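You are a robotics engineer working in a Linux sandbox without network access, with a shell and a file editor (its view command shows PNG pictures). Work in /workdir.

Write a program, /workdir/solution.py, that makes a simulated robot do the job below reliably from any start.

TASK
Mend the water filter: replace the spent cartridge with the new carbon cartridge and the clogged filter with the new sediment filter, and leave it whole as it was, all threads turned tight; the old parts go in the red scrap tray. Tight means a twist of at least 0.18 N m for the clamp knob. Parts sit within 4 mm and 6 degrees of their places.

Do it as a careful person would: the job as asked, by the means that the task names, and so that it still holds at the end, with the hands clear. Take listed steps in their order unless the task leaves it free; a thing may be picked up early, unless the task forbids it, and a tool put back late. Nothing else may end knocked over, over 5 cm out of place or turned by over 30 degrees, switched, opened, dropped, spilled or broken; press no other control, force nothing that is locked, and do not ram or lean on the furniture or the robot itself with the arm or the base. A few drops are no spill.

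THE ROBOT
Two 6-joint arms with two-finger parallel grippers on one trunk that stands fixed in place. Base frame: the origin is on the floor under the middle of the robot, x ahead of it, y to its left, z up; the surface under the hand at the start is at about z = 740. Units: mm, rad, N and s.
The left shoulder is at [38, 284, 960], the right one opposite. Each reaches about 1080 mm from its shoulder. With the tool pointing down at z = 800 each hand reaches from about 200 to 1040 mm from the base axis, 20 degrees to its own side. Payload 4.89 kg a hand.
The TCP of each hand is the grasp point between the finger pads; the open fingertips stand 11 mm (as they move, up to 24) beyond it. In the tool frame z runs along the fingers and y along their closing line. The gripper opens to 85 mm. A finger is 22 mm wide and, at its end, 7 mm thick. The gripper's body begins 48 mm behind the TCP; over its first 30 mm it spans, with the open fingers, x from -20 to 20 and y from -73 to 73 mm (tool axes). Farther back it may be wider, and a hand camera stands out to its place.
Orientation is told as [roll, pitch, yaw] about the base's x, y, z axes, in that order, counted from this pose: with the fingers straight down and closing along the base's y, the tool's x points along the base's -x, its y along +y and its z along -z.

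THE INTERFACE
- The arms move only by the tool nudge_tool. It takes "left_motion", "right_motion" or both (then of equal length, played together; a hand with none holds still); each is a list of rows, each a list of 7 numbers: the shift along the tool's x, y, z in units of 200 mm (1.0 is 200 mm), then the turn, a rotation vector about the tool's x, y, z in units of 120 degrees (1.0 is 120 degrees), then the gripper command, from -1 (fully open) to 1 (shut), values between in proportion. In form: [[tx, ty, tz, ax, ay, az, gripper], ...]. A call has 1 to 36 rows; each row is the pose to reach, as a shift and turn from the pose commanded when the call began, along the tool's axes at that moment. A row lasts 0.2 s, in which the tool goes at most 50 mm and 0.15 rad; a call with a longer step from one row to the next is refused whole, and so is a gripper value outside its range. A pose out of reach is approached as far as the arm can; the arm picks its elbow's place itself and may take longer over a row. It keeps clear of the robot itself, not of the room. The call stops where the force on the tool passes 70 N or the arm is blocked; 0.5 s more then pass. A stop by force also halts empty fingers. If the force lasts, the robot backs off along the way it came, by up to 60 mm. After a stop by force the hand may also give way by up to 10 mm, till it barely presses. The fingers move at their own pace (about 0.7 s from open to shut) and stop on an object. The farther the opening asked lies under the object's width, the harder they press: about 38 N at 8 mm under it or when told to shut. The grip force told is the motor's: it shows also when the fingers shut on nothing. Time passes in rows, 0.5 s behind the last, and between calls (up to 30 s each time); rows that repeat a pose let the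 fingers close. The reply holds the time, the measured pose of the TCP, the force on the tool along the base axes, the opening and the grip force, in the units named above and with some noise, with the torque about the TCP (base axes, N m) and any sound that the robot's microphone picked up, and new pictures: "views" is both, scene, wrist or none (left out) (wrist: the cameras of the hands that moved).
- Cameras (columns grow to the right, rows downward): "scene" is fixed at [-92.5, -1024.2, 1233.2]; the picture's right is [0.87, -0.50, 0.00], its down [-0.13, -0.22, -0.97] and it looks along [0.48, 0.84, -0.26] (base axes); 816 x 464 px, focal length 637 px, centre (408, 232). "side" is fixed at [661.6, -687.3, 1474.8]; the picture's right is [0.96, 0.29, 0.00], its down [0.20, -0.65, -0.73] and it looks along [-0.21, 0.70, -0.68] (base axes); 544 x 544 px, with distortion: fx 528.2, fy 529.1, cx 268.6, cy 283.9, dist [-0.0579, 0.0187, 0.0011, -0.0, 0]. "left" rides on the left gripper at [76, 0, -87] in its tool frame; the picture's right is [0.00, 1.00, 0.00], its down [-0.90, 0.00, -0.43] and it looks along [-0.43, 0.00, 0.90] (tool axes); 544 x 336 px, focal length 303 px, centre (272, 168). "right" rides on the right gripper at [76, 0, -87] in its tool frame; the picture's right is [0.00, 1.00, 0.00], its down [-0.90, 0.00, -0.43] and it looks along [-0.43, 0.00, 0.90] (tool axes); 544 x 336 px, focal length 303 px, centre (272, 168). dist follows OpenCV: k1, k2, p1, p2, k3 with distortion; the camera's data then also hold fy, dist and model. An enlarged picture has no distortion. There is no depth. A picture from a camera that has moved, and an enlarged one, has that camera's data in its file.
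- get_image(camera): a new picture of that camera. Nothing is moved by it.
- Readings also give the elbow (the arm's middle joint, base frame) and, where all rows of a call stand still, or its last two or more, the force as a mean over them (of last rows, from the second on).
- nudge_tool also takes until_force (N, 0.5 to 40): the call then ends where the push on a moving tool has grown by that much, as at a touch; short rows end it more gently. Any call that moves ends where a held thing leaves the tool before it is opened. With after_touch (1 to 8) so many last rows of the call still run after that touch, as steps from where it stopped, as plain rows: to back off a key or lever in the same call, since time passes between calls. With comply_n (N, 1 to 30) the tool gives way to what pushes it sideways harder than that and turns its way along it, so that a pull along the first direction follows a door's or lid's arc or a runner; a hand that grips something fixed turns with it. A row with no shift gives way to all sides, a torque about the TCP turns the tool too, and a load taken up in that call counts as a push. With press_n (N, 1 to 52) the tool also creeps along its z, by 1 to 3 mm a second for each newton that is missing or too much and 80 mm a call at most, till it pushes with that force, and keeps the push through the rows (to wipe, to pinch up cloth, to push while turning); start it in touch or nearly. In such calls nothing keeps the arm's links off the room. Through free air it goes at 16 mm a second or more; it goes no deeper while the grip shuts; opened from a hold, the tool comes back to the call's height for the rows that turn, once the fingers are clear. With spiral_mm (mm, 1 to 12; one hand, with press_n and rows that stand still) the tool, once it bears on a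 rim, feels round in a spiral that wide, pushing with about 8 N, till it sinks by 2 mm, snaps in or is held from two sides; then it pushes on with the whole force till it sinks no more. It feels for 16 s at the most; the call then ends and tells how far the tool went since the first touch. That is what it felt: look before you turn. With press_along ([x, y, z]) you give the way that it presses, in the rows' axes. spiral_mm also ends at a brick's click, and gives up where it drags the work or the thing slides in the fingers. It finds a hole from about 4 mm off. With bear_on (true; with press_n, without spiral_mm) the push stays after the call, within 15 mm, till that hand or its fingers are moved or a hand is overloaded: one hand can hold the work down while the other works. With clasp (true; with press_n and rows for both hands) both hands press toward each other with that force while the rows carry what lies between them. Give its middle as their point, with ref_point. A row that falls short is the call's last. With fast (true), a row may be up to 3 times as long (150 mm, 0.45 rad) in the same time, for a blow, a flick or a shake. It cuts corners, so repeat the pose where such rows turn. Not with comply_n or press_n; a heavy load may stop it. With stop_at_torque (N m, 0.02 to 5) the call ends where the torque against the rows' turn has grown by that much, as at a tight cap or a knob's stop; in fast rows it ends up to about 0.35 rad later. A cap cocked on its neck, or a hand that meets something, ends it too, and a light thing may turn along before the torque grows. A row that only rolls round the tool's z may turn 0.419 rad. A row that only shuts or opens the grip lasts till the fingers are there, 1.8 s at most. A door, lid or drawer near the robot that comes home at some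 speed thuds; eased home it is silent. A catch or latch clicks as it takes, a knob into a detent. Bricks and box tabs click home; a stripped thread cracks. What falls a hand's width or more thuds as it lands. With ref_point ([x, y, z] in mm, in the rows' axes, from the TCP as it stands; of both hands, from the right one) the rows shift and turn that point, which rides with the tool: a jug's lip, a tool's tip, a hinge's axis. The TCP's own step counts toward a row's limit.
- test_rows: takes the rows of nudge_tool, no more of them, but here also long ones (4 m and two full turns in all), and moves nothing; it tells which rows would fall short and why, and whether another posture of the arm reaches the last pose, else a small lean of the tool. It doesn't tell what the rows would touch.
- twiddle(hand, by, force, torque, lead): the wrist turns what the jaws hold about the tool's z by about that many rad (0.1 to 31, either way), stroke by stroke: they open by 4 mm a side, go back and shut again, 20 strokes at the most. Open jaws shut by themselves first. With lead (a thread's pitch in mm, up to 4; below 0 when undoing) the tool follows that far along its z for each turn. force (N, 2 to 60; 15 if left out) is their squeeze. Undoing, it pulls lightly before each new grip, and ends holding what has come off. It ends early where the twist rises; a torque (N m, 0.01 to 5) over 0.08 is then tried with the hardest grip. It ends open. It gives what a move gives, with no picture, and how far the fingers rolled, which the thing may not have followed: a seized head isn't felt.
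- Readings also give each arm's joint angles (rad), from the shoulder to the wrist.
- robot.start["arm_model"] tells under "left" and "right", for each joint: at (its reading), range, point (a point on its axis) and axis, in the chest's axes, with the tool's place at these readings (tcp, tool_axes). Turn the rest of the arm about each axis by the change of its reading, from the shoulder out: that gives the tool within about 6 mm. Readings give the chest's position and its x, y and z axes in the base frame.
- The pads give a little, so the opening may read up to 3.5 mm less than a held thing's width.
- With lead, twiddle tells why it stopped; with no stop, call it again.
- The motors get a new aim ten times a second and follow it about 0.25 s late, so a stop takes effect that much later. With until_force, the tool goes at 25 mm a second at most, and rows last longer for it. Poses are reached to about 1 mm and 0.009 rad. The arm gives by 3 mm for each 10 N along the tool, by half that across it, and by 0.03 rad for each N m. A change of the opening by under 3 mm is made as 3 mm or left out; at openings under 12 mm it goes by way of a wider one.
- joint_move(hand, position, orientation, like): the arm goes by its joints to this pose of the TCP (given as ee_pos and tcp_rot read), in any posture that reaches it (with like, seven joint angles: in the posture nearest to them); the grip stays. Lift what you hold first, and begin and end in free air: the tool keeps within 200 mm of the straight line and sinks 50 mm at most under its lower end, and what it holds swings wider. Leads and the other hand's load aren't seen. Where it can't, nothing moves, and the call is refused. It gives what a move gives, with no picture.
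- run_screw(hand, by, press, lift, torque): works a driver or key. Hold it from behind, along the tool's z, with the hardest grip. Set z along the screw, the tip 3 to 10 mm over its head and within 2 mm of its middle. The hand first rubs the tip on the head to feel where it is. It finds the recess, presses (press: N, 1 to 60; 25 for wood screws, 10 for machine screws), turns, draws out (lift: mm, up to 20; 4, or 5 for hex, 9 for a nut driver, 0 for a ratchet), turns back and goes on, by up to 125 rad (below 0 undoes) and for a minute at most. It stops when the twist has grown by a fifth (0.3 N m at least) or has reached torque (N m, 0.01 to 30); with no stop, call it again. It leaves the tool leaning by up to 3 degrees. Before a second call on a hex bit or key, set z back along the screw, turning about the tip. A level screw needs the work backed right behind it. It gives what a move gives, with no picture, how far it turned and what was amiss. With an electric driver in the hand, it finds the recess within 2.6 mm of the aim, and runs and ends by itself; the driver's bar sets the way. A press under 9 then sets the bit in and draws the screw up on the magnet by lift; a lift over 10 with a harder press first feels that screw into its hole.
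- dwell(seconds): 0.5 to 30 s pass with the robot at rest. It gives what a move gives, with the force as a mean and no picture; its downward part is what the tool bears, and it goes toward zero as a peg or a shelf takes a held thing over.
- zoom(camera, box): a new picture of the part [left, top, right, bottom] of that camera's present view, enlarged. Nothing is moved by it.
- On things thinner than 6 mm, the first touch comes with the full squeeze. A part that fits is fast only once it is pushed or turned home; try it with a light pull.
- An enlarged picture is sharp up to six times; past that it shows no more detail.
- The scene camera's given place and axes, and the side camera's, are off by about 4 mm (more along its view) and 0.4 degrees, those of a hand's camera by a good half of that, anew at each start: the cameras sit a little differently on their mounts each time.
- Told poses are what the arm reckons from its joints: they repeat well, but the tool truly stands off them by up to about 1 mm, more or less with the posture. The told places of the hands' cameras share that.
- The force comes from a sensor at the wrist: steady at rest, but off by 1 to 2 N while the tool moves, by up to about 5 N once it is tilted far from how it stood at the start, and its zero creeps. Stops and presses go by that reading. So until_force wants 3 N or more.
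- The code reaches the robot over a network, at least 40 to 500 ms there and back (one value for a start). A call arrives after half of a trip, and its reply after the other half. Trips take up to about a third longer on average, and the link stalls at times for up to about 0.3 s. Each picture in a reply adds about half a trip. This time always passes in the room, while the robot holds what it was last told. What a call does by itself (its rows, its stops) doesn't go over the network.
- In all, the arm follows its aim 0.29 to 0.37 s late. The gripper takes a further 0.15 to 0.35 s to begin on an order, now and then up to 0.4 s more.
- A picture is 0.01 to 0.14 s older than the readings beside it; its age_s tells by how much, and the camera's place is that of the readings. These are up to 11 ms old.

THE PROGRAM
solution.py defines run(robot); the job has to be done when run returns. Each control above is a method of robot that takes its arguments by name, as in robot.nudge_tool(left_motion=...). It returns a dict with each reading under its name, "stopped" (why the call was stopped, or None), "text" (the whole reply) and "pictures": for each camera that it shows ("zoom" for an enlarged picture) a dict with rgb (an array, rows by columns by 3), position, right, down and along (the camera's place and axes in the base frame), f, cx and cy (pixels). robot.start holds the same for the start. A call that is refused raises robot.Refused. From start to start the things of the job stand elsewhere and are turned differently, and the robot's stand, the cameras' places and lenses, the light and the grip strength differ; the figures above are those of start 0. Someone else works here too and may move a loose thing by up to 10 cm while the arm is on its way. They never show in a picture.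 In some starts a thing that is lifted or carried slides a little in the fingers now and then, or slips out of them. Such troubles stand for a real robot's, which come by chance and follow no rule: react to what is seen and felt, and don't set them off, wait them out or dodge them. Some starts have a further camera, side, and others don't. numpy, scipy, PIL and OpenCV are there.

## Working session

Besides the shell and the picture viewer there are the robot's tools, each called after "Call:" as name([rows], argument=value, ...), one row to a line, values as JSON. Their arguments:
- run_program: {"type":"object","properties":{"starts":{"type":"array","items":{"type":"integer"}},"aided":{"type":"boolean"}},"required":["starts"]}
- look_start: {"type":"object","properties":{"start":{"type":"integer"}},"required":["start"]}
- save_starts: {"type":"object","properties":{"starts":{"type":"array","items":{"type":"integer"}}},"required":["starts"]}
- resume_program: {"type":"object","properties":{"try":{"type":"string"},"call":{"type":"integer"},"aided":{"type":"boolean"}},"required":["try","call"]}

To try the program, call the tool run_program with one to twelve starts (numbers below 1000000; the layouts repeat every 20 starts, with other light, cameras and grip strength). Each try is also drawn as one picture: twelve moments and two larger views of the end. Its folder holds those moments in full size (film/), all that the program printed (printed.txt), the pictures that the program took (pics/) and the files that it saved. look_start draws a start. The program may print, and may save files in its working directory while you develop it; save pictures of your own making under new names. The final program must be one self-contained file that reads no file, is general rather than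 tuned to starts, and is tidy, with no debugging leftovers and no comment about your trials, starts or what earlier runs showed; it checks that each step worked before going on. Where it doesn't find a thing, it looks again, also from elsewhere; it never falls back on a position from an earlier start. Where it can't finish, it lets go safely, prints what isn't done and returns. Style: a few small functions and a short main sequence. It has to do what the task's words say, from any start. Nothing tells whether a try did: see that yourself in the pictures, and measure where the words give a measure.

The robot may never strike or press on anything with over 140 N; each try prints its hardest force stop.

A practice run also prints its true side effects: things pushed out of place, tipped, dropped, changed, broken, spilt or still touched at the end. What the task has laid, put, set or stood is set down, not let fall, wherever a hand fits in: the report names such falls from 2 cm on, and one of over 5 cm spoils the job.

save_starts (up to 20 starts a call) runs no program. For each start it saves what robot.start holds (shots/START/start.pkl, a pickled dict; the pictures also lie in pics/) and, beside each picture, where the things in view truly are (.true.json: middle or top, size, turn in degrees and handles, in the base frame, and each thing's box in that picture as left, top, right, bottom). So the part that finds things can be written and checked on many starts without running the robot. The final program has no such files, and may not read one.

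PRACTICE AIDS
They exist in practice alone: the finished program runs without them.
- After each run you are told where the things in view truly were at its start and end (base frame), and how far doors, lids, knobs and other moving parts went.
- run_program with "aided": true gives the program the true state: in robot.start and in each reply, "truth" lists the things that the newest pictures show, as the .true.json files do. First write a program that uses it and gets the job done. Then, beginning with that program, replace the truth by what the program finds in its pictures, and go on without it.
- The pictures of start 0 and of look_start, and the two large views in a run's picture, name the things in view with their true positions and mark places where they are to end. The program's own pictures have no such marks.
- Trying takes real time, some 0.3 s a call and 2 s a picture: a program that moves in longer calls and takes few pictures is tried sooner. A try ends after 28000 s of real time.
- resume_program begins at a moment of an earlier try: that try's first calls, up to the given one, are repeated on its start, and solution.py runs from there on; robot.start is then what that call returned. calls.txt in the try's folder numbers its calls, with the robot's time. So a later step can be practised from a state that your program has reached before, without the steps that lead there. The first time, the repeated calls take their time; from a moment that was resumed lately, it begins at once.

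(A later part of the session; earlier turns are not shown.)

Call:
run_program(starts=[158,159,160,161,162,163,164,165,166,167,168,169], aided=false)

```text
start 158: the program ran to its end; ended at 821 s after 324 calls; force stops 0; side effects: none; picture: runs/042_start158/film.png
truly, at the start (base frame, mm): water filter middle [646.0, -24.0, 827.0], turned -22.0 degrees; carbon cartridge middle [585.0, 146.0, 781.0], turned -93.0 degrees; sediment filter middle [589.0, 236.0, 765.0], turned -93.0 degrees; clear housing middle [616.0, -12.0, 834.0], turned -22.0 degrees; clamp knob middle [616.0, -12.0, 909.0], turned -22.0 degrees; spent cartridge middle [616.0, -12.0, 807.0], turned -22.0 degrees; clogged filter middle [616.0, -12.0, 866.0], turned -22.0 degrees; filter scrap top [579.0, -235.0, 744.0], turned -98.0 degrees; red scrap tray middle [579.0, -235.0, 755.0], turned -98.0 degrees; grey tray middle [667.0, 187.0, 747.0], turned -93.0 degrees
truly, at the end (base frame, mm): water filter middle [646.0, -24.0, 827.0], turned -23.0 degrees; carbon cartridge middle [616.0, -10.0, 807.0], turned -137.0 degrees; sediment filter middle [616.0, -10.0, 866.0], turned -115.0 degrees; clear housing middle [615.0, -11.0, 834.0], turned -16.0 degrees; clamp knob middle [616.0, -11.0, 909.0], turned -35.0 degrees; spent cartridge middle [582.0, -201.0, 781.0], turned 26.0 degrees; clogged filter middle [571.0, -272.0, 765.0], turned 18.0 degrees; filter scrap top [579.0, -235.0, 744.0], turned -98.0 degrees
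The filter is mended.

start 159: the program ran to its end; ended at 852 s after 319 calls; force stops 0; side effects: none; picture: runs/042_start159/film.png
truly, at the start (base frame, mm): water filter middle [628.0, -44.0, 827.0], turned -66.0 degrees; carbon cartridge middle [587.0, 227.0, 781.0], turned -100.0 degrees; sediment filter middle [603.0, 316.0, 765.0], turned -100.0 degrees; clear housing middle [615.0, -15.0, 834.0], turned -66.0 degrees; clamp knob middle [615.0, -15.0, 909.0], turned -66.0 degrees; spent cartridge middle [615.0, -15.0, 807.0], turned -66.0 degrees; clogged filter middle [615.0, -15.0, 866.0], turned -66.0 degrees; filter scrap top [669.0, -310.0, 744.0], turned -57.0 degrees; red scrap tray middle [669.0, -310.0, 755.0], turned -57.0 degrees; grey tray middle [674.0, 258.0, 747.0], turned -100.0 degrees
truly, at the end (base frame, mm): water filter middle [628.0, -44.0, 827.0], turned -66.0 degrees; carbon cartridge middle [615.0, -15.0, 807.0], turned -136.0 degrees; sediment filter middle [614.0, -14.0, 866.0], turned -116.0 degrees; clear housing middle [615.0, -15.0, 834.0], turned -58.0 degrees; clamp knob middle [615.0, -15.0, 909.0], turned -96.0 degrees; spent cartridge middle [648.0, -283.0, 781.0], turned -113.0 degrees; clogged filter middle [687.0, -344.0, 765.0], turned -111.0 degrees; filter scrap top [669.0, -310.0, 744.0], turned -57.0 degrees
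The filter is mended.

start 160: the program ran to its end; ended at 837 s after 325 calls; force stops 0; side effects: none; picture: runs/042_start160/film.png
truly, at the start (base frame, mm): water filter middle [560.0, -8.0, 827.0], turned -76.0 degrees; carbon cartridge middle [549.0, 224.0, 781.0], turned -80.0 degrees; sediment filter middle [533.0, 313.0, 765.0], turned -80.0 degrees; clear housing middle [553.0, 24.0, 834.0], turned -76.0 degrees; clamp knob middle [553.0, 24.0, 909.0], turned -76.0 degrees; spent cartridge middle [553.0, 24.0, 807.0], turned -76.0 degrees; clogged filter middle [553.0, 24.0, 866.0], turned -76.0 degrees; filter scrap top [490.0, -242.0, 744.0], turned -68.0 degrees; grey tray middle [620.0, 283.0, 747.0], turned -80.0 degrees; red scrap tray middle [490.0, -242.0, 755.0], turned -68.0 degrees; leaflet middle [880.0, 35.0, 873.0], turned -90.0 degrees
truly, at the end (base frame, mm): water filter middle [559.0, -6.0, 827.0], turned -76.0 degrees; carbon cartridge middle [550.0, 26.0, 807.0], turned -59.0 degrees; sediment filter middle [551.0, 27.0, 866.0], turned -44.0 degrees; clear housing middle [551.0, 26.0, 834.0], turned -71.0 degrees; clamp knob middle [551.0, 26.0, 909.0], turned -96.0 degrees; spent cartridge middle [477.0, -210.0, 781.0], turned -131.0 degrees; clogged filter middle [503.0, -277.0, 765.0], turned -125.0 degrees; filter scrap top [490.0, -242.0, 744.0], turned -68.0 degrees; red scrap tray middle [490.0, -242.0, 755.0], turned -68.0 degrees
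The filter is mended.

start 161: the program ran to its end; ended at 968 s after 397 calls; force stops 0; side effects: none; picture: runs/042_start161/film.png
truly, at the start (base frame, mm): water filter middle [598.0, -40.0, 827.0], turned -134.0 degrees; carbon cartridge middle [567.0, 223.0, 781.0], turned -115.0 degrees; sediment filter middle [605.0, 304.0, 765.0], turned -115.0 degrees; clear housing middle [621.0, -16.0, 834.0], turned -134.0 degrees; clamp knob middle [621.0, -16.0, 909.0], turned -134.0 degrees; spent cartridge middle [621.0, -16.0, 807.0], turned -134.0 degrees; clogged filter middle [621.0, -16.0, 866.0], turned -134.0 degrees; filter scrap top [572.0, -288.0, 744.0], turned -57.0 degrees; red scrap tray middle [572.0, -288.0, 755.0], turned -57.0 degrees; grey tray middle [658.0, 230.0, 747.0], turned -115.0 degrees
truly, at the end (base frame, mm): water filter middle [598.0, -40.0, 827.0], turned -134.0 degrees; carbon cartridge middle [621.0, -15.0, 807.0], turned -162.0 degrees; sediment filter middle [621.0, -15.0, 866.0], turned -104.0 degrees; clear housing middle [620.0, -16.0, 834.0], turned -134.0 degrees; clamp knob middle [621.0, -17.0, 909.0], turned -157.0 degrees; spent cartridge middle [553.0, -256.0, 781.0], turned -135.0 degrees; clogged filter middle [592.0, -317.0, 765.0], turned -180.0 degrees; filter scrap top [572.0, -288.0, 744.0], turned -57.0 degrees
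The filter is mended.

start 162: the program ran to its end; ended at 882 s after 327 calls; force stops 0; side effects: none; picture: runs/042_start162/film.png
truly, at the start (base frame, mm): water filter middle [445.0, 45.0, 827.0], turned -93.0 degrees; carbon cartridge middle [547.0, 251.0, 781.0], turned -93.0 degrees; sediment filter middle [552.0, 340.0, 765.0], turned -93.0 degrees; clear housing middle [447.0, 77.0, 834.0], turned -93.0 degrees; clamp knob middle [447.0, 77.0, 909.0], turned -93.0 degrees; spent cartridge middle [447.0, 77.0, 807.0], turned -93.0 degrees; clogged filter middle [447.0, 77.0, 866.0], turned -93.0 degrees; filter scrap top [488.0, -256.0, 744.0], turned -111.0 degrees; grey tray middle [629.0, 291.0, 747.0], turned -93.0 degrees; red scrap tray middle [488.0, -256.0, 755.0], turned -111.0 degrees; leaflet middle [872.0, -64.0, 873.0], turned -93.0 degrees
truly, at the end (base frame, mm): water filter middle [445.0, 45.0, 827.0], turned -93.0 degrees; carbon cartridge middle [448.0, 76.0, 807.0], turned -138.0 degrees; sediment filter middle [446.0, 77.0, 866.0], turned -130.0 degrees; clear housing middle [447.0, 76.0, 834.0], turned -84.0 degrees; clamp knob middle [447.0, 77.0, 909.0], turned -97.0 degrees; spent cartridge middle [498.0, -223.0, 781.0], turned -47.0 degrees; clogged filter middle [472.0, -289.0, 765.0], turned -29.0 degrees; filter scrap top [488.0, -256.0, 744.0], turned -111.0 degrees; red scrap tray middle [488.0, -256.0, 755.0], turned -111.0 degrees
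The filter is mended.

start 163: the program ran to its end; ended at 870 s after 324 calls; force stops 0; side effects: none; picture: runs/042_start163/film.png
truly, at the start (base frame, mm): water filter middle [576.0, -30.0, 827.0], turned -79.0 degrees; carbon cartridge middle [538.0, 224.0, 781.0], turned -101.0 degrees; sediment filter middle [554.0, 312.0, 765.0], turned -101.0 degrees; clear housing middle [569.0, 2.0, 834.0], turned -79.0 degrees; clamp knob middle [569.0, 2.0, 909.0], turned -79.0 degrees; spent cartridge middle [569.0, 2.0, 807.0], turned -79.0 degrees; clogged filter middle [569.0, 2.0, 866.0], turned -79.0 degrees; filter scrap top [581.0, -267.0, 744.0], turned -75.0 degrees; red scrap tray middle [581.0, -267.0, 755.0], turned -75.0 degrees; grey tray middle [625.0, 253.0, 747.0], turned -101.0 degrees
truly, at the end (base frame, mm): water filter middle [576.0, -30.0, 827.0], turned -79.0 degrees; carbon cartridge middle [569.0, 1.0, 807.0], turned -136.0 degrees; sediment filter middle [568.0, 2.0, 866.0], turned -116.0 degrees; clear housing middle [569.0, 2.0, 834.0], turned -76.0 degrees; clamp knob middle [569.0, 2.0, 909.0], turned -96.0 degrees; spent cartridge middle [570.0, -235.0, 781.0], turned -143.0 degrees; clogged filter middle [588.0, -303.0, 765.0], turned 4.0 degrees; filter scrap top [581.0, -267.0, 744.0], turned -75.0 degrees
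The filter is mended.

start 164: the program ran to its end; ended at 891 s after 330 calls; force stops 0; side effects: none; picture: runs/042_start164/film.png
truly, at the start (base frame, mm): water filter middle [561.0, -35.0, 827.0], turned -60.0 degrees; carbon cartridge middle [527.0, 196.0, 781.0], turned -85.0 degrees; sediment filter middle [519.0, 286.0, 765.0], turned -85.0 degrees; clear housing middle [545.0, -7.0, 834.0], turned -60.0 degrees; clamp knob middle [545.0, -7.0, 909.0], turned -60.0 degrees; spent cartridge middle [545.0, -7.0, 807.0], turned -60.0 degrees; clogged filter middle [545.0, -7.0, 866.0], turned -60.0 degrees; filter scrap top [561.0, -291.0, 744.0], turned -80.0 degrees; red scrap tray middle [561.0, -291.0, 755.0], turned -80.0 degrees; grey tray middle [603.0, 248.0, 747.0], turned -85.0 degrees
truly, at the end (base frame, mm): water filter middle [561.0, -34.0, 827.0], turned -61.0 degrees; carbon cartridge middle [545.0, -6.0, 807.0], turned -132.0 degrees; sediment filter middle [544.0, -5.0, 866.0], turned -83.0 degrees; clear housing middle [545.0, -6.0, 834.0], turned -63.0 degrees; clamp knob middle [545.0, -6.0, 909.0], turned -94.0 degrees; spent cartridge middle [553.0, -255.0, 781.0], turned -132.0 degrees; clogged filter middle [567.0, -328.0, 765.0], turned 3.0 degrees; filter scrap top [561.0, -291.0, 744.0], turned -80.0 degrees; red scrap tray middle [561.0, -291.0, 755.0], turned -80.0 degrees
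The filter is mended.

start 165: the program ran to its end; ended at 902 s after 329 calls; force stops 0; side effects: none; picture: runs/042_start165/film.png
truly, at the start (base frame, mm): water filter middle [573.0, -27.0, 827.0], turned -117.0 degrees; carbon cartridge middle [581.0, 185.0, 781.0], turned -86.0 degrees; sediment filter middle [574.0, 275.0, 765.0], turned -86.0 degrees; clear housing middle [588.0, 2.0, 834.0], turned -117.0 degrees; clamp knob middle [588.0, 2.0, 909.0], turned -117.0 degrees; spent cartridge middle [588.0, 2.0, 807.0], turned -117.0 degrees; clogged filter middle [588.0, 2.0, 866.0], turned -117.0 degrees; filter scrap top [680.0, -265.0, 744.0], turned -89.0 degrees; grey tray middle [657.0, 236.0, 747.0], turned -86.0 degrees
truly, at the end (base frame, mm): water filter middle [573.0, -27.0, 827.0], turned -117.0 degrees; carbon cartridge middle [586.0, 3.0, 807.0], turned -151.0 degrees; sediment filter middle [587.0, 3.0, 866.0], turned -149.0 degrees; clear housing middle [588.0, 3.0, 834.0], turned -112.0 degrees; clamp knob middle [588.0, 2.0, 909.0], turned -156.0 degrees; spent cartridge middle [677.0, -227.0, 781.0], turned -158.0 degrees; clogged filter middle [682.0, -301.0, 765.0], turned -70.0 degrees; filter scrap top [680.0, -265.0, 744.0], turned -89.0 degrees
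The filter is mended.

start 166: the program ran to its end; ended at 865 s after 331 calls; force stops 0; side effects: none; picture: runs/042_start166/film.png
truly, at the start (base frame, mm): water filter middle [704.0, -26.0, 827.0], turned -119.0 degrees; carbon cartridge middle [560.0, 203.0, 781.0], turned -78.0 degrees; sediment filter middle [541.0, 291.0, 765.0], turned -78.0 degrees; clear housing middle [720.0, 2.0, 834.0], turned -119.0 degrees; clamp knob middle [720.0, 2.0, 909.0], turned -119.0 degrees; spent cartridge middle [720.0, 2.0, 807.0], turned -119.0 degrees; clogged filter middle [720.0, 2.0, 866.0], turned -119.0 degrees; filter scrap top [687.0, -269.0, 744.0], turned -55.0 degrees; red scrap tray middle [687.0, -269.0, 755.0], turned -55.0 degrees; grey tray middle [629.0, 264.0, 747.0], turned -78.0 degrees; leaflet middle [933.0, -67.0, 873.0], turned -93.0 degrees
truly, at the end (base frame, mm): water filter middle [703.0, -24.0, 827.0], turned -118.0 degrees; carbon cartridge middle [718.0, 4.0, 807.0], turned -143.0 degrees; sediment filter middle [718.0, 5.0, 866.0], turned -55.0 degrees; clear housing middle [718.0, 5.0, 834.0], turned -114.0 degrees; clamp knob middle [718.0, 4.0, 909.0], turned -159.0 degrees; spent cartridge middle [668.0, -242.0, 781.0], turned -127.0 degrees; clogged filter middle [708.0, -301.0, 765.0], turned -176.0 degrees; filter scrap top [687.0, -269.0, 744.0], turned -55.0 degrees
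The filter is mended.

start 167: the program ran to its end; ended at 818 s after 350 calls; force stops 0; side effects: none; picture: runs/042_start167/film.png
truly, at the start (base frame, mm): water filter middle [676.0, -29.0, 827.0], turned -68.0 degrees; carbon cartridge middle [576.0, 188.0, 781.0], turned -99.0 degrees; sediment filter middle [590.0, 277.0, 765.0], turned -99.0 degrees; clear housing middle [664.0, 1.0, 834.0], turned -68.0 degrees; clamp knob middle [664.0, 1.0, 909.0], turned -68.0 degrees; spent cartridge middle [664.0, 1.0, 807.0], turned -68.0 degrees; clogged filter middle [664.0, 1.0, 866.0], turned -68.0 degrees; filter scrap top [598.0, -288.0, 744.0], turned -96.0 degrees; grey tray middle [662.0, 220.0, 747.0], turned -99.0 degrees; red scrap tray middle [598.0, -288.0, 755.0], turned -96.0 degrees
truly, at the end (base frame, mm): water filter middle [675.0, -29.0, 827.0], turned -67.0 degrees; carbon cartridge middle [662.0, 0.0, 807.0], turned -138.0 degrees; sediment filter middle [662.0, 0.0, 866.0], turned -128.0 degrees; clear housing middle [663.0, 1.0, 834.0], turned -62.0 degrees; clamp knob middle [663.0, 1.0, 909.0], turned -109.0 degrees; spent cartridge middle [600.0, -251.0, 781.0], turned -24.0 degrees; clogged filter middle [593.0, -322.0, 765.0], turned -17.0 degrees; filter scrap top [598.0, -288.0, 744.0], turned -96.0 degrees
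The filter is mended.

start 168: the program ran to its end; ended at 954 s after 379 calls; force stops 0; side effects: none; picture: runs/042_start168/film.png
truly, at the start (base frame, mm): water filter middle [469.0, 3.0, 827.0], turned -67.0 degrees; carbon cartridge middle [490.0, 236.0, 781.0], turned -101.0 degrees; sediment filter middle [506.0, 325.0, 765.0], turned -101.0 degrees; clear housing middle [457.0, 33.0, 834.0], turned -67.0 degrees; clamp knob middle [457.0, 33.0, 909.0], turned -67.0 degrees; spent cartridge middle [457.0, 33.0, 807.0], turned -67.0 degrees; clogged filter middle [457.0, 33.0, 866.0], turned -67.0 degrees; filter scrap top [584.0, -243.0, 744.0], turned -54.0 degrees; red scrap tray middle [584.0, -243.0, 755.0], turned -54.0 degrees; grey tray middle [577.0, 266.0, 747.0], turned -101.0 degrees
truly, at the end (base frame, mm): water filter middle [468.0, 4.0, 827.0], turned -66.0 degrees; carbon cartridge middle [453.0, 33.0, 807.0], turned -139.0 degrees; sediment filter middle [454.0, 32.0, 866.0], turned -116.0 degrees; clear housing middle [455.0, 34.0, 834.0], turned -56.0 degrees; clamp knob middle [455.0, 33.0, 909.0], turned -95.0 degrees; spent cartridge middle [562.0, -214.0, 781.0], turned -112.0 degrees; clogged filter middle [604.0, -273.0, 765.0], turned -113.0 degrees; filter scrap top [584.0, -243.0, 744.0], turned -54.0 degrees
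The filter is mended.

start 169: the program ran to its end; ended at 896 s after 336 calls; force stops 0; side effects: none; picture: runs/042_start169/film.png
truly, at the start (base frame, mm): water filter middle [502.0, -16.0, 827.0], turned -100.0 degrees; carbon cartridge middle [493.0, 207.0, 781.0], turned -79.0 degrees; sediment filter middle [477.0, 295.0, 765.0], turned -79.0 degrees; clear housing middle [508.0, 16.0, 834.0], turned -100.0 degrees; clamp knob middle [508.0, 16.0, 909.0], turned -100.0 degrees; spent cartridge middle [508.0, 16.0, 807.0], turned -100.0 degrees; clogged filter middle [508.0, 16.0, 866.0], turned -100.0 degrees; filter scrap top [553.0, -251.0, 744.0], turned -101.0 degrees; red scrap tray middle [553.0, -251.0, 755.0], turned -101.0 degrees; leaflet middle [807.0, -94.0, 873.0], turned -95.0 degrees; grey tray middle [564.0, 266.0, 747.0], turned -79.0 degrees
truly, at the end (base frame, mm): water filter middle [502.0, -16.0, 827.0], turned -100.0 degrees; carbon cartridge middle [507.0, 14.0, 807.0], turned -146.0 degrees; sediment filter middle [507.0, 16.0, 866.0], turned -123.0 degrees; clear housing middle [507.0, 16.0, 834.0], turned -96.0 degrees; clamp knob middle [508.0, 16.0, 909.0], turned -95.0 degrees; spent cartridge middle [558.0, -214.0, 781.0], turned -43.0 degrees; clogged filter middle [544.0, -284.0, 765.0], turned -89.0 degrees; filter scrap top [553.0, -251.0, 744.0], turned -101.0 degrees; red scrap tray middle [553.0, -251.0, 755.0], turned -101.0 degrees
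The filter is mended.
```

```bash
cd /workdir; ls runs/042_start161; head -c 1500 runs/042_start161/calls.txt; echo; for s in $(seq 158 169); do echo "== $s: $(grep -c . runs/042_start$s/calls.txt) lines; left tool: $(grep -c 'left the tool' runs/042_start$s/calls.txt); thud: $(grep -ci 'thud' runs/042_start$s/calls.txt); twiddle: $(grep -c twiddle runs/042_start$s/calls.txt)"; done; tail -25 runs/042_start161/calls.txt | cut -c1-260
```

```text
calls.txt
film
film.png
pics
printed.txt
solution.py
1 2.0 s nudge_tool
2 3.3 s nudge_tool
3 3.8 s get_image
4 8.2 s nudge_tool
5 8.4 s get_image
6 10.7 s nudge_tool
7 11.0 s get_image
8 17.4 s nudge_tool
9 17.7 s get_image
10 19.9 s nudge_tool
11 20.2 s get_image
12 22.4 s nudge_tool
13 22.7 s get_image
14 24.9 s nudge_tool
15 25.2 s get_image
16 27.5 s nudge_tool
17 27.8 s get_image
18 28.2 s get_image
19 31.7 s nudge_tool
20 31.9 s get_image
21 34.7 s nudge_tool
22 35.0 s get_image
23 37.5 s nudge_tool
24 40.9 s nudge_tool
25 41.2 s get_image
26 45.3 s nudge_tool
27 45.6 s get_image
28 48.1 s nudge_tool
29 48.4 s get_image
30 55.0 s nudge_tool
31 55.3 s get_image
32 57.6 s nudge_tool
33 57.9 s get_image
34 60.0 s nudge_tool
35 60.3 s get_image
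36 62.6 s nudge_tool
37 63.1 s get_image
38 65.3 s nudge_tool
39 65.6 s get_image
40 66.1 s get_image
41 69.6 s nudge_tool
42 69.8 s get_image
43 72.8 s nudge_tool
44 73.1 s get_image
45 75.4 s nudge_tool
46 75.8 s get_image
47 79.2 s nudge_tool
48 79.5 s get_image
49 81.5 s nudge_tool
50 81.8 s get_image
51 85.5 s nudge_tool
52 85.8 s get_image
53 88.9 s nudge_tool
54 89.3 s get_image
55 91.5 s nudge_tool
56 91.8 s get_image
57 97.3 s nudge_tool
58 99.3 s nudge_tool
59 99.5 s get_image
60 101.0 s nudge_tool
61 103.5 s nudge_tool
62 106.0 s nudge_tool
63 107.1 s nudge_tool
64 108.2 s nudge_tool
65 109.3 s nudge_tool
66 110.5 s nudge_tool
67 112.2 s nudge_tool
68 182.0 s twiddle
69 249.4 s twiddle
70 313.5 s twiddle
71 315.3 s nudge_tool
72 316.4 s nudge_tool
73 320.8 s nudge_tool
74 32
== 158: 324 lines; left tool: 0; thud: 0; twiddle: 6
== 159: 319 lines; left tool: 0; thud: 0; twiddle: 7
== 160: 325 lines; left tool: 0; thud: 0; twiddle: 7
== 161: 397 lines; left tool: 0; thud: 0; twiddle: 6
== 162: 327 lines; left tool: 0; thud: 0; twiddle: 6
== 163: 324 lines; left tool: 0; thud: 0; twiddle: 6
== 164: 330 lines; left tool: 0; thud: 0; twiddle: 7
== 165: 329 lines; left tool: 0; thud: 0; twiddle: 6
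== 166: 331 lines; left tool: 0; thud: 0; twiddle: 6
== 167: 350 lines; left tool: 0; thud: 0; twiddle: 6
== 168: 379 lines; left tool: 0; thud: 0; twiddle: 6
== 169: 336 lines; left tool: 0; thud: 0; twiddle: 7
373 763.3 s nudge_tool
374 764.4 s nudge_tool
375 764.7 s get_image
376 765.9 s nudge_tool
377 767.0 s nudge_tool
378 768.1 s nudge_tool
379 769.2 s nudge_tool
380 771.4 s nudge_tool
381 773.8 s nudge_tool
382 775.2 s nudge_tool
383 776.4 s nudge_tool
384 845.1 s twiddle
385 914.2 s twiddle
386 951.8 s twiddle
387 953.5 s nudge_tool
388 954.6 s nudge_tool
389 955.7 s nudge_tool
390 956.8 s nudge_tool
391 958.4 s nudge_tool
392 959.9 s nudge_tool
393 961.7 s nudge_tool
394 963.5 s nudge_tool
395 964.6 s nudge_tool
396 964.9 s get_image
397 968.3 s nudge_tool
```

View /workdir/runs/042_start161/film.png

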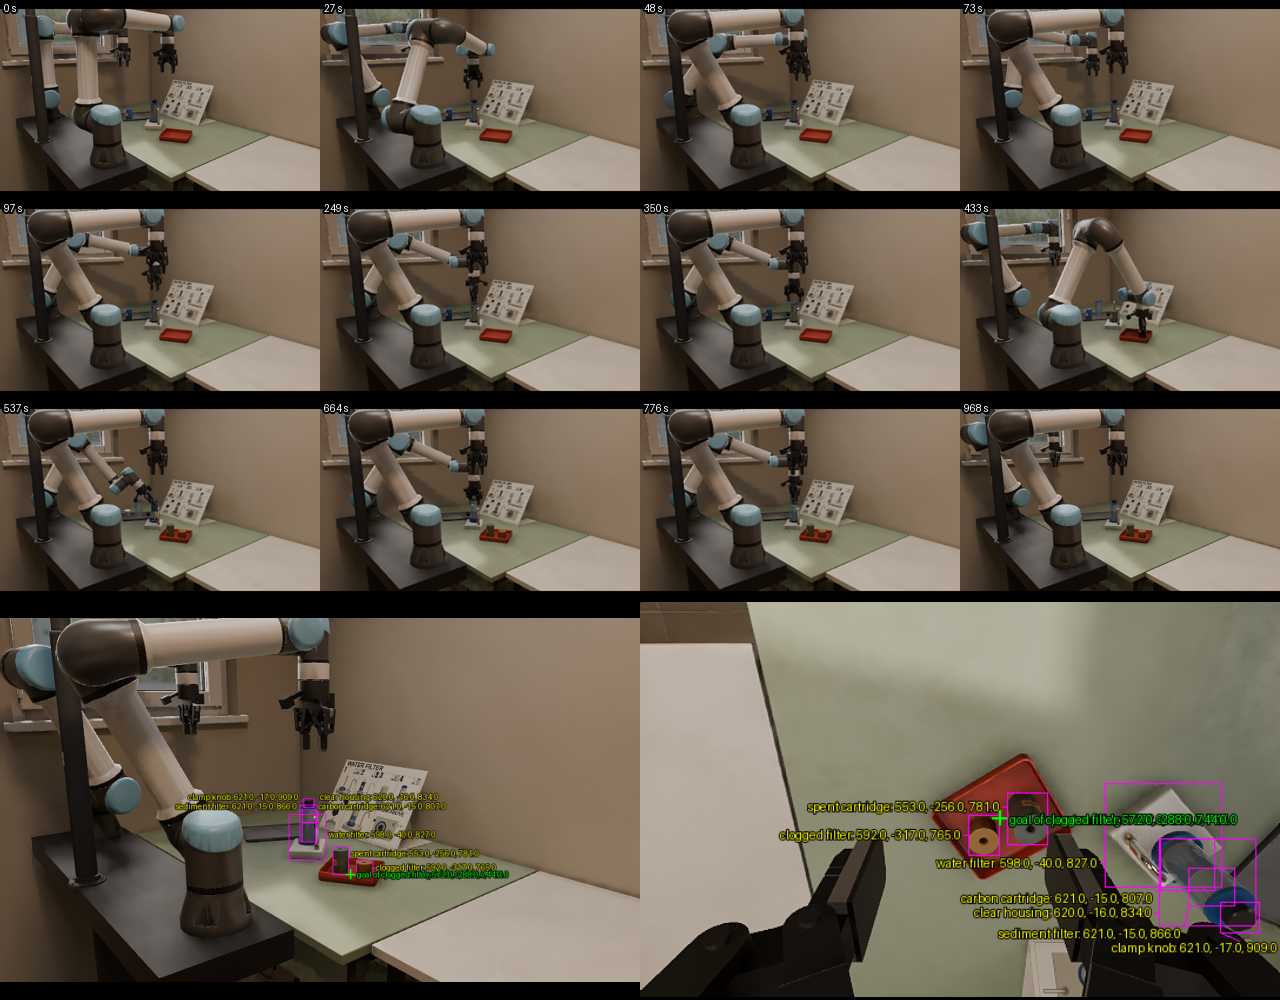

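```bash
cd /workdir; for s in 158 161 167 168 169; do echo "== $s"; python3 - <<EOF
L=[l.split() for l in open('runs/042_start$s/calls.txt')]
out=[];n=0
for l in L:
    if l[3]=='nudge_tool': n+=1
    else:
        out.append((str(n) if n else '')+('i' if l[3]=='get_image' else 'T')+('[%s]'%l[0] if n>=6 else ''));n=0
print(' '.join(out))
EOF
done; ls runs/042_start161/pics | head -8; ls runs/042_start161/pics | wc -l; cat dev/sh2.py
```

```text
== 158
2i 1i 1i 1i 1i 1i 1i 1i i 1i 1i 2i 1i 1i 1i 1i 1i 1i 1i i 1i 1i 1i 1i 1i 1i 1i 1i 1i 8T[67] T T 3i 2i 8i[85] 3i 14i[104] 2i 8i[116] 4i 11i[133] 2i 8i[145] 3i 13i[163] 2i 8i[175] 4i 6i[187] 4i 1i 2i 14i[212] 3i 7i[224] 4i 1i 2i 12i[247] 3i 6i[258] 4i 1i 2i 14i[283] 3i 6i[294] 4i 1i 2i 8T[313] T T 7i[323]
== 161
2i 1i 1i 1i 1i 1i 1i 1i i 1i 1i 2i 1i 1i 1i 1i 1i 1i 1i i 1i 1i 1i 1i 1i 1i 1i 1i 2i 8T[68] T T 3i 2i 8i[86] 3i 14i[105] 2i 8i[117] 4i 12i[135] 2i 8i[147] 3i 14i[166] 2i 8i[178] 4i 3i 4i 1i 2i 14i[212] 3i 6i[223] 4i 1i 2i 12i[246] 3i 7i[258] 4i 1i 2i 9i[278] 5i 5i 5i 5i 4i 4i 5i 5i 5i 5i 5i 10i[353] 3i 7i[365] 4i 1i 2i 8T[384] T T 9i[396]
== 167
2i 1i 1i 1i 1i 1i 1i 1i i 1i 1i 2i 1i 1i 1i 1i 1i 1i 1i i 1i 1i 1i 1i 1i 1i 1i 1i 1i 4T T T 3i 2i 8i[81] 3i 14i[100] 2i 8i[112] 4i 12i[130] 2i 8i[142] 3i 14i[161] 2i 8i[173] 4i 7i[186] 4i 1i 2i 14i[211] 3i 6i[222] 4i 1i 2i 9i[242] 3i 6i[253] 4i 1i 2i 9i[273] 5i 10i[290] 3i 7i[302] 4i 1i 2i 6i[319] 5i 5i 7T[339] T T 7i[349]
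== 168
2i 1i 1i 1i 1i 1i 1i 1i i 1i 1i 2i 1i 1i 1i 1i 1i 1i 1i i 1i 1i 1i 1i 1i 1i 1i 1i 1i 8T[67] T T 3i 2i 8i[85] 3i 14i[104] 2i 8i[116] 4i 8i[130] 2i 8i[142] 3i 14i[161] 2i 8i[173] 4i 6i[185] 4i 1i 2i 14i[210] 3i 7i[222] 4i 1i 2i 12i[245] 3i 7i[257] 4i 1i 2i 9i[277] 5i 5i 5i 5i 5i 5i 5i 10i[330] 3i 7i[342] 4i 1i 2i 6i[359] 7T[367] T T 8i[378]
== 169
2i 1i 1i 1i 1i 1i 1i 1i i 1i 1i 2i 1i 1i 1i 1i 1i 1i 1i i 1i 1i 1i 1i 1i 1i 1i 1i 1i 8T[67] T T T 3i 2i 8i[86] 3i 14i[105] 2i 8i[117] 4i 12i[135] 2i 8i[147] 3i 14i[166] 2i 8i[178] 4i 6i[190] 4i 1i 2i 8i[209] 10i[220] 3i 3i 4i 1i 2i 12i[251] 3i 6i[262] 4i 1i 2i 9i[282] 10i[293] 3i 7i[305] 4i 1i 2i 8T[324] T T 8i[335]
000_left.json
000_left.png
000_right.json
000_right.png
000_scene.json
000_scene.png
000_side.json
000_side.png
168
# python3 sh2.py cols scale run:idx,idx   -> v.png with the fits drawn
import sys,pickle; sys.path.insert(0,'/workdir')
from tools import *
exec(open('/workdir/dev/main.py').read())
class R: start=start(0)
J=Job(R); TH={t.name:t for t in (J.filter,J.grey,J.red,*J.parts)}
def load_view(d):
    pic=dict(d['pic']); pic['rgb']=cv2.imdecode(pic['rgb'],1)
    return View(pic,d['mount'],[c@d['R'].T+d['p'] for c in finger_corners(d['w'])]),pic['rgb'].copy()
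def draw(im,V,shape,c,M,col=(0,255,0),s=1):
    for u in V.outline(shape,c[None],M)[2]: cv2.circle(im,tuple(((u+.5)*s*16-8).astype(int).tolist()),9,col,-1,cv2.LINE_AA,4)
if __name__=='__main__':
  ims=[]; s=float(sys.argv[2])
  for a in sys.argv[3:]:
    r,idx=a.split(':'); D=pickle.load(open(f'/workdir/runs/{r}/data.pkl','rb'))
    for i in idx.split(','):
        d=D[int(i)]; V,im=load_view(d); im=cv2.resize(im,None,fx=s,fy=s,interpolation=cv2.INTER_CUBIC)
        if d['fits']:
            n,q,c,M=max(d['fits'],key=lambda f:f[1]); draw(im,V,TH[n].edges(M),c,M,s=s); cv2.putText(im,'%s %s %.2f'%(i,n,q),(5,15),0,.5,(255,255,0))
        ims.append(im)
  sheet(ims,int(sys.argv[1]),'/workdir/v.png')
```

```bash
cd /workdir; ls runs/042_start161/pics | grep png | tail -28 | tr '\n' ' '; echo; ls runs/042_start168/pics | grep png | tail -22 | tr '\n' ' '; python3 - <<'EOF'
import cv2,glob,numpy as np
def grab(s,idx):
    f=sorted(glob.glob(f'/workdir/runs/042_start{s}/pics/*_left.png'))
    out=[]
    for i in idx:
        im=cv2.imread(f[i]); cv2.putText(im,f'{s} '+f[i].split('/')[-1],(5,15),0,.5,(255,255,0)); out.append(im)
    return out
ims=grab(161,[-19,-18,-8])+grab(168,[-16,-15,-8])
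cv2.imwrite('/workdir/v.png',np.vstack([np.hstack(ims[:3]),np.hstack(ims[3:])]))
EOF
```

```text
259_left.png 261_left.png 264_left.png 278_left.png 282_left.png 290_left.png 295_left.png 298_left.png 301_left.png 311_left.png 317_left.png 323_left.png 330_left.png 336_left.png 341_left.png 346_left.png 352_left.png 358_left.png 365_left.png 371_left.png 377_left.png 388_left.png 393_left.png 401_left.png 406_left.png 408_left.png 411_left.png 436_left.png 
276_left.png 280_left.png 288_left.png 293_left.png 296_left.png 299_left.png 309_left.png 315_left.png 322_left.png 328_left.png 334_left.png 340_left.png 346_left.png 352_left.png 364_left.png 368_left.png 376_left.png 382_left.png 384_left.png 387_left.png 394_left.png 416_left.png 
```

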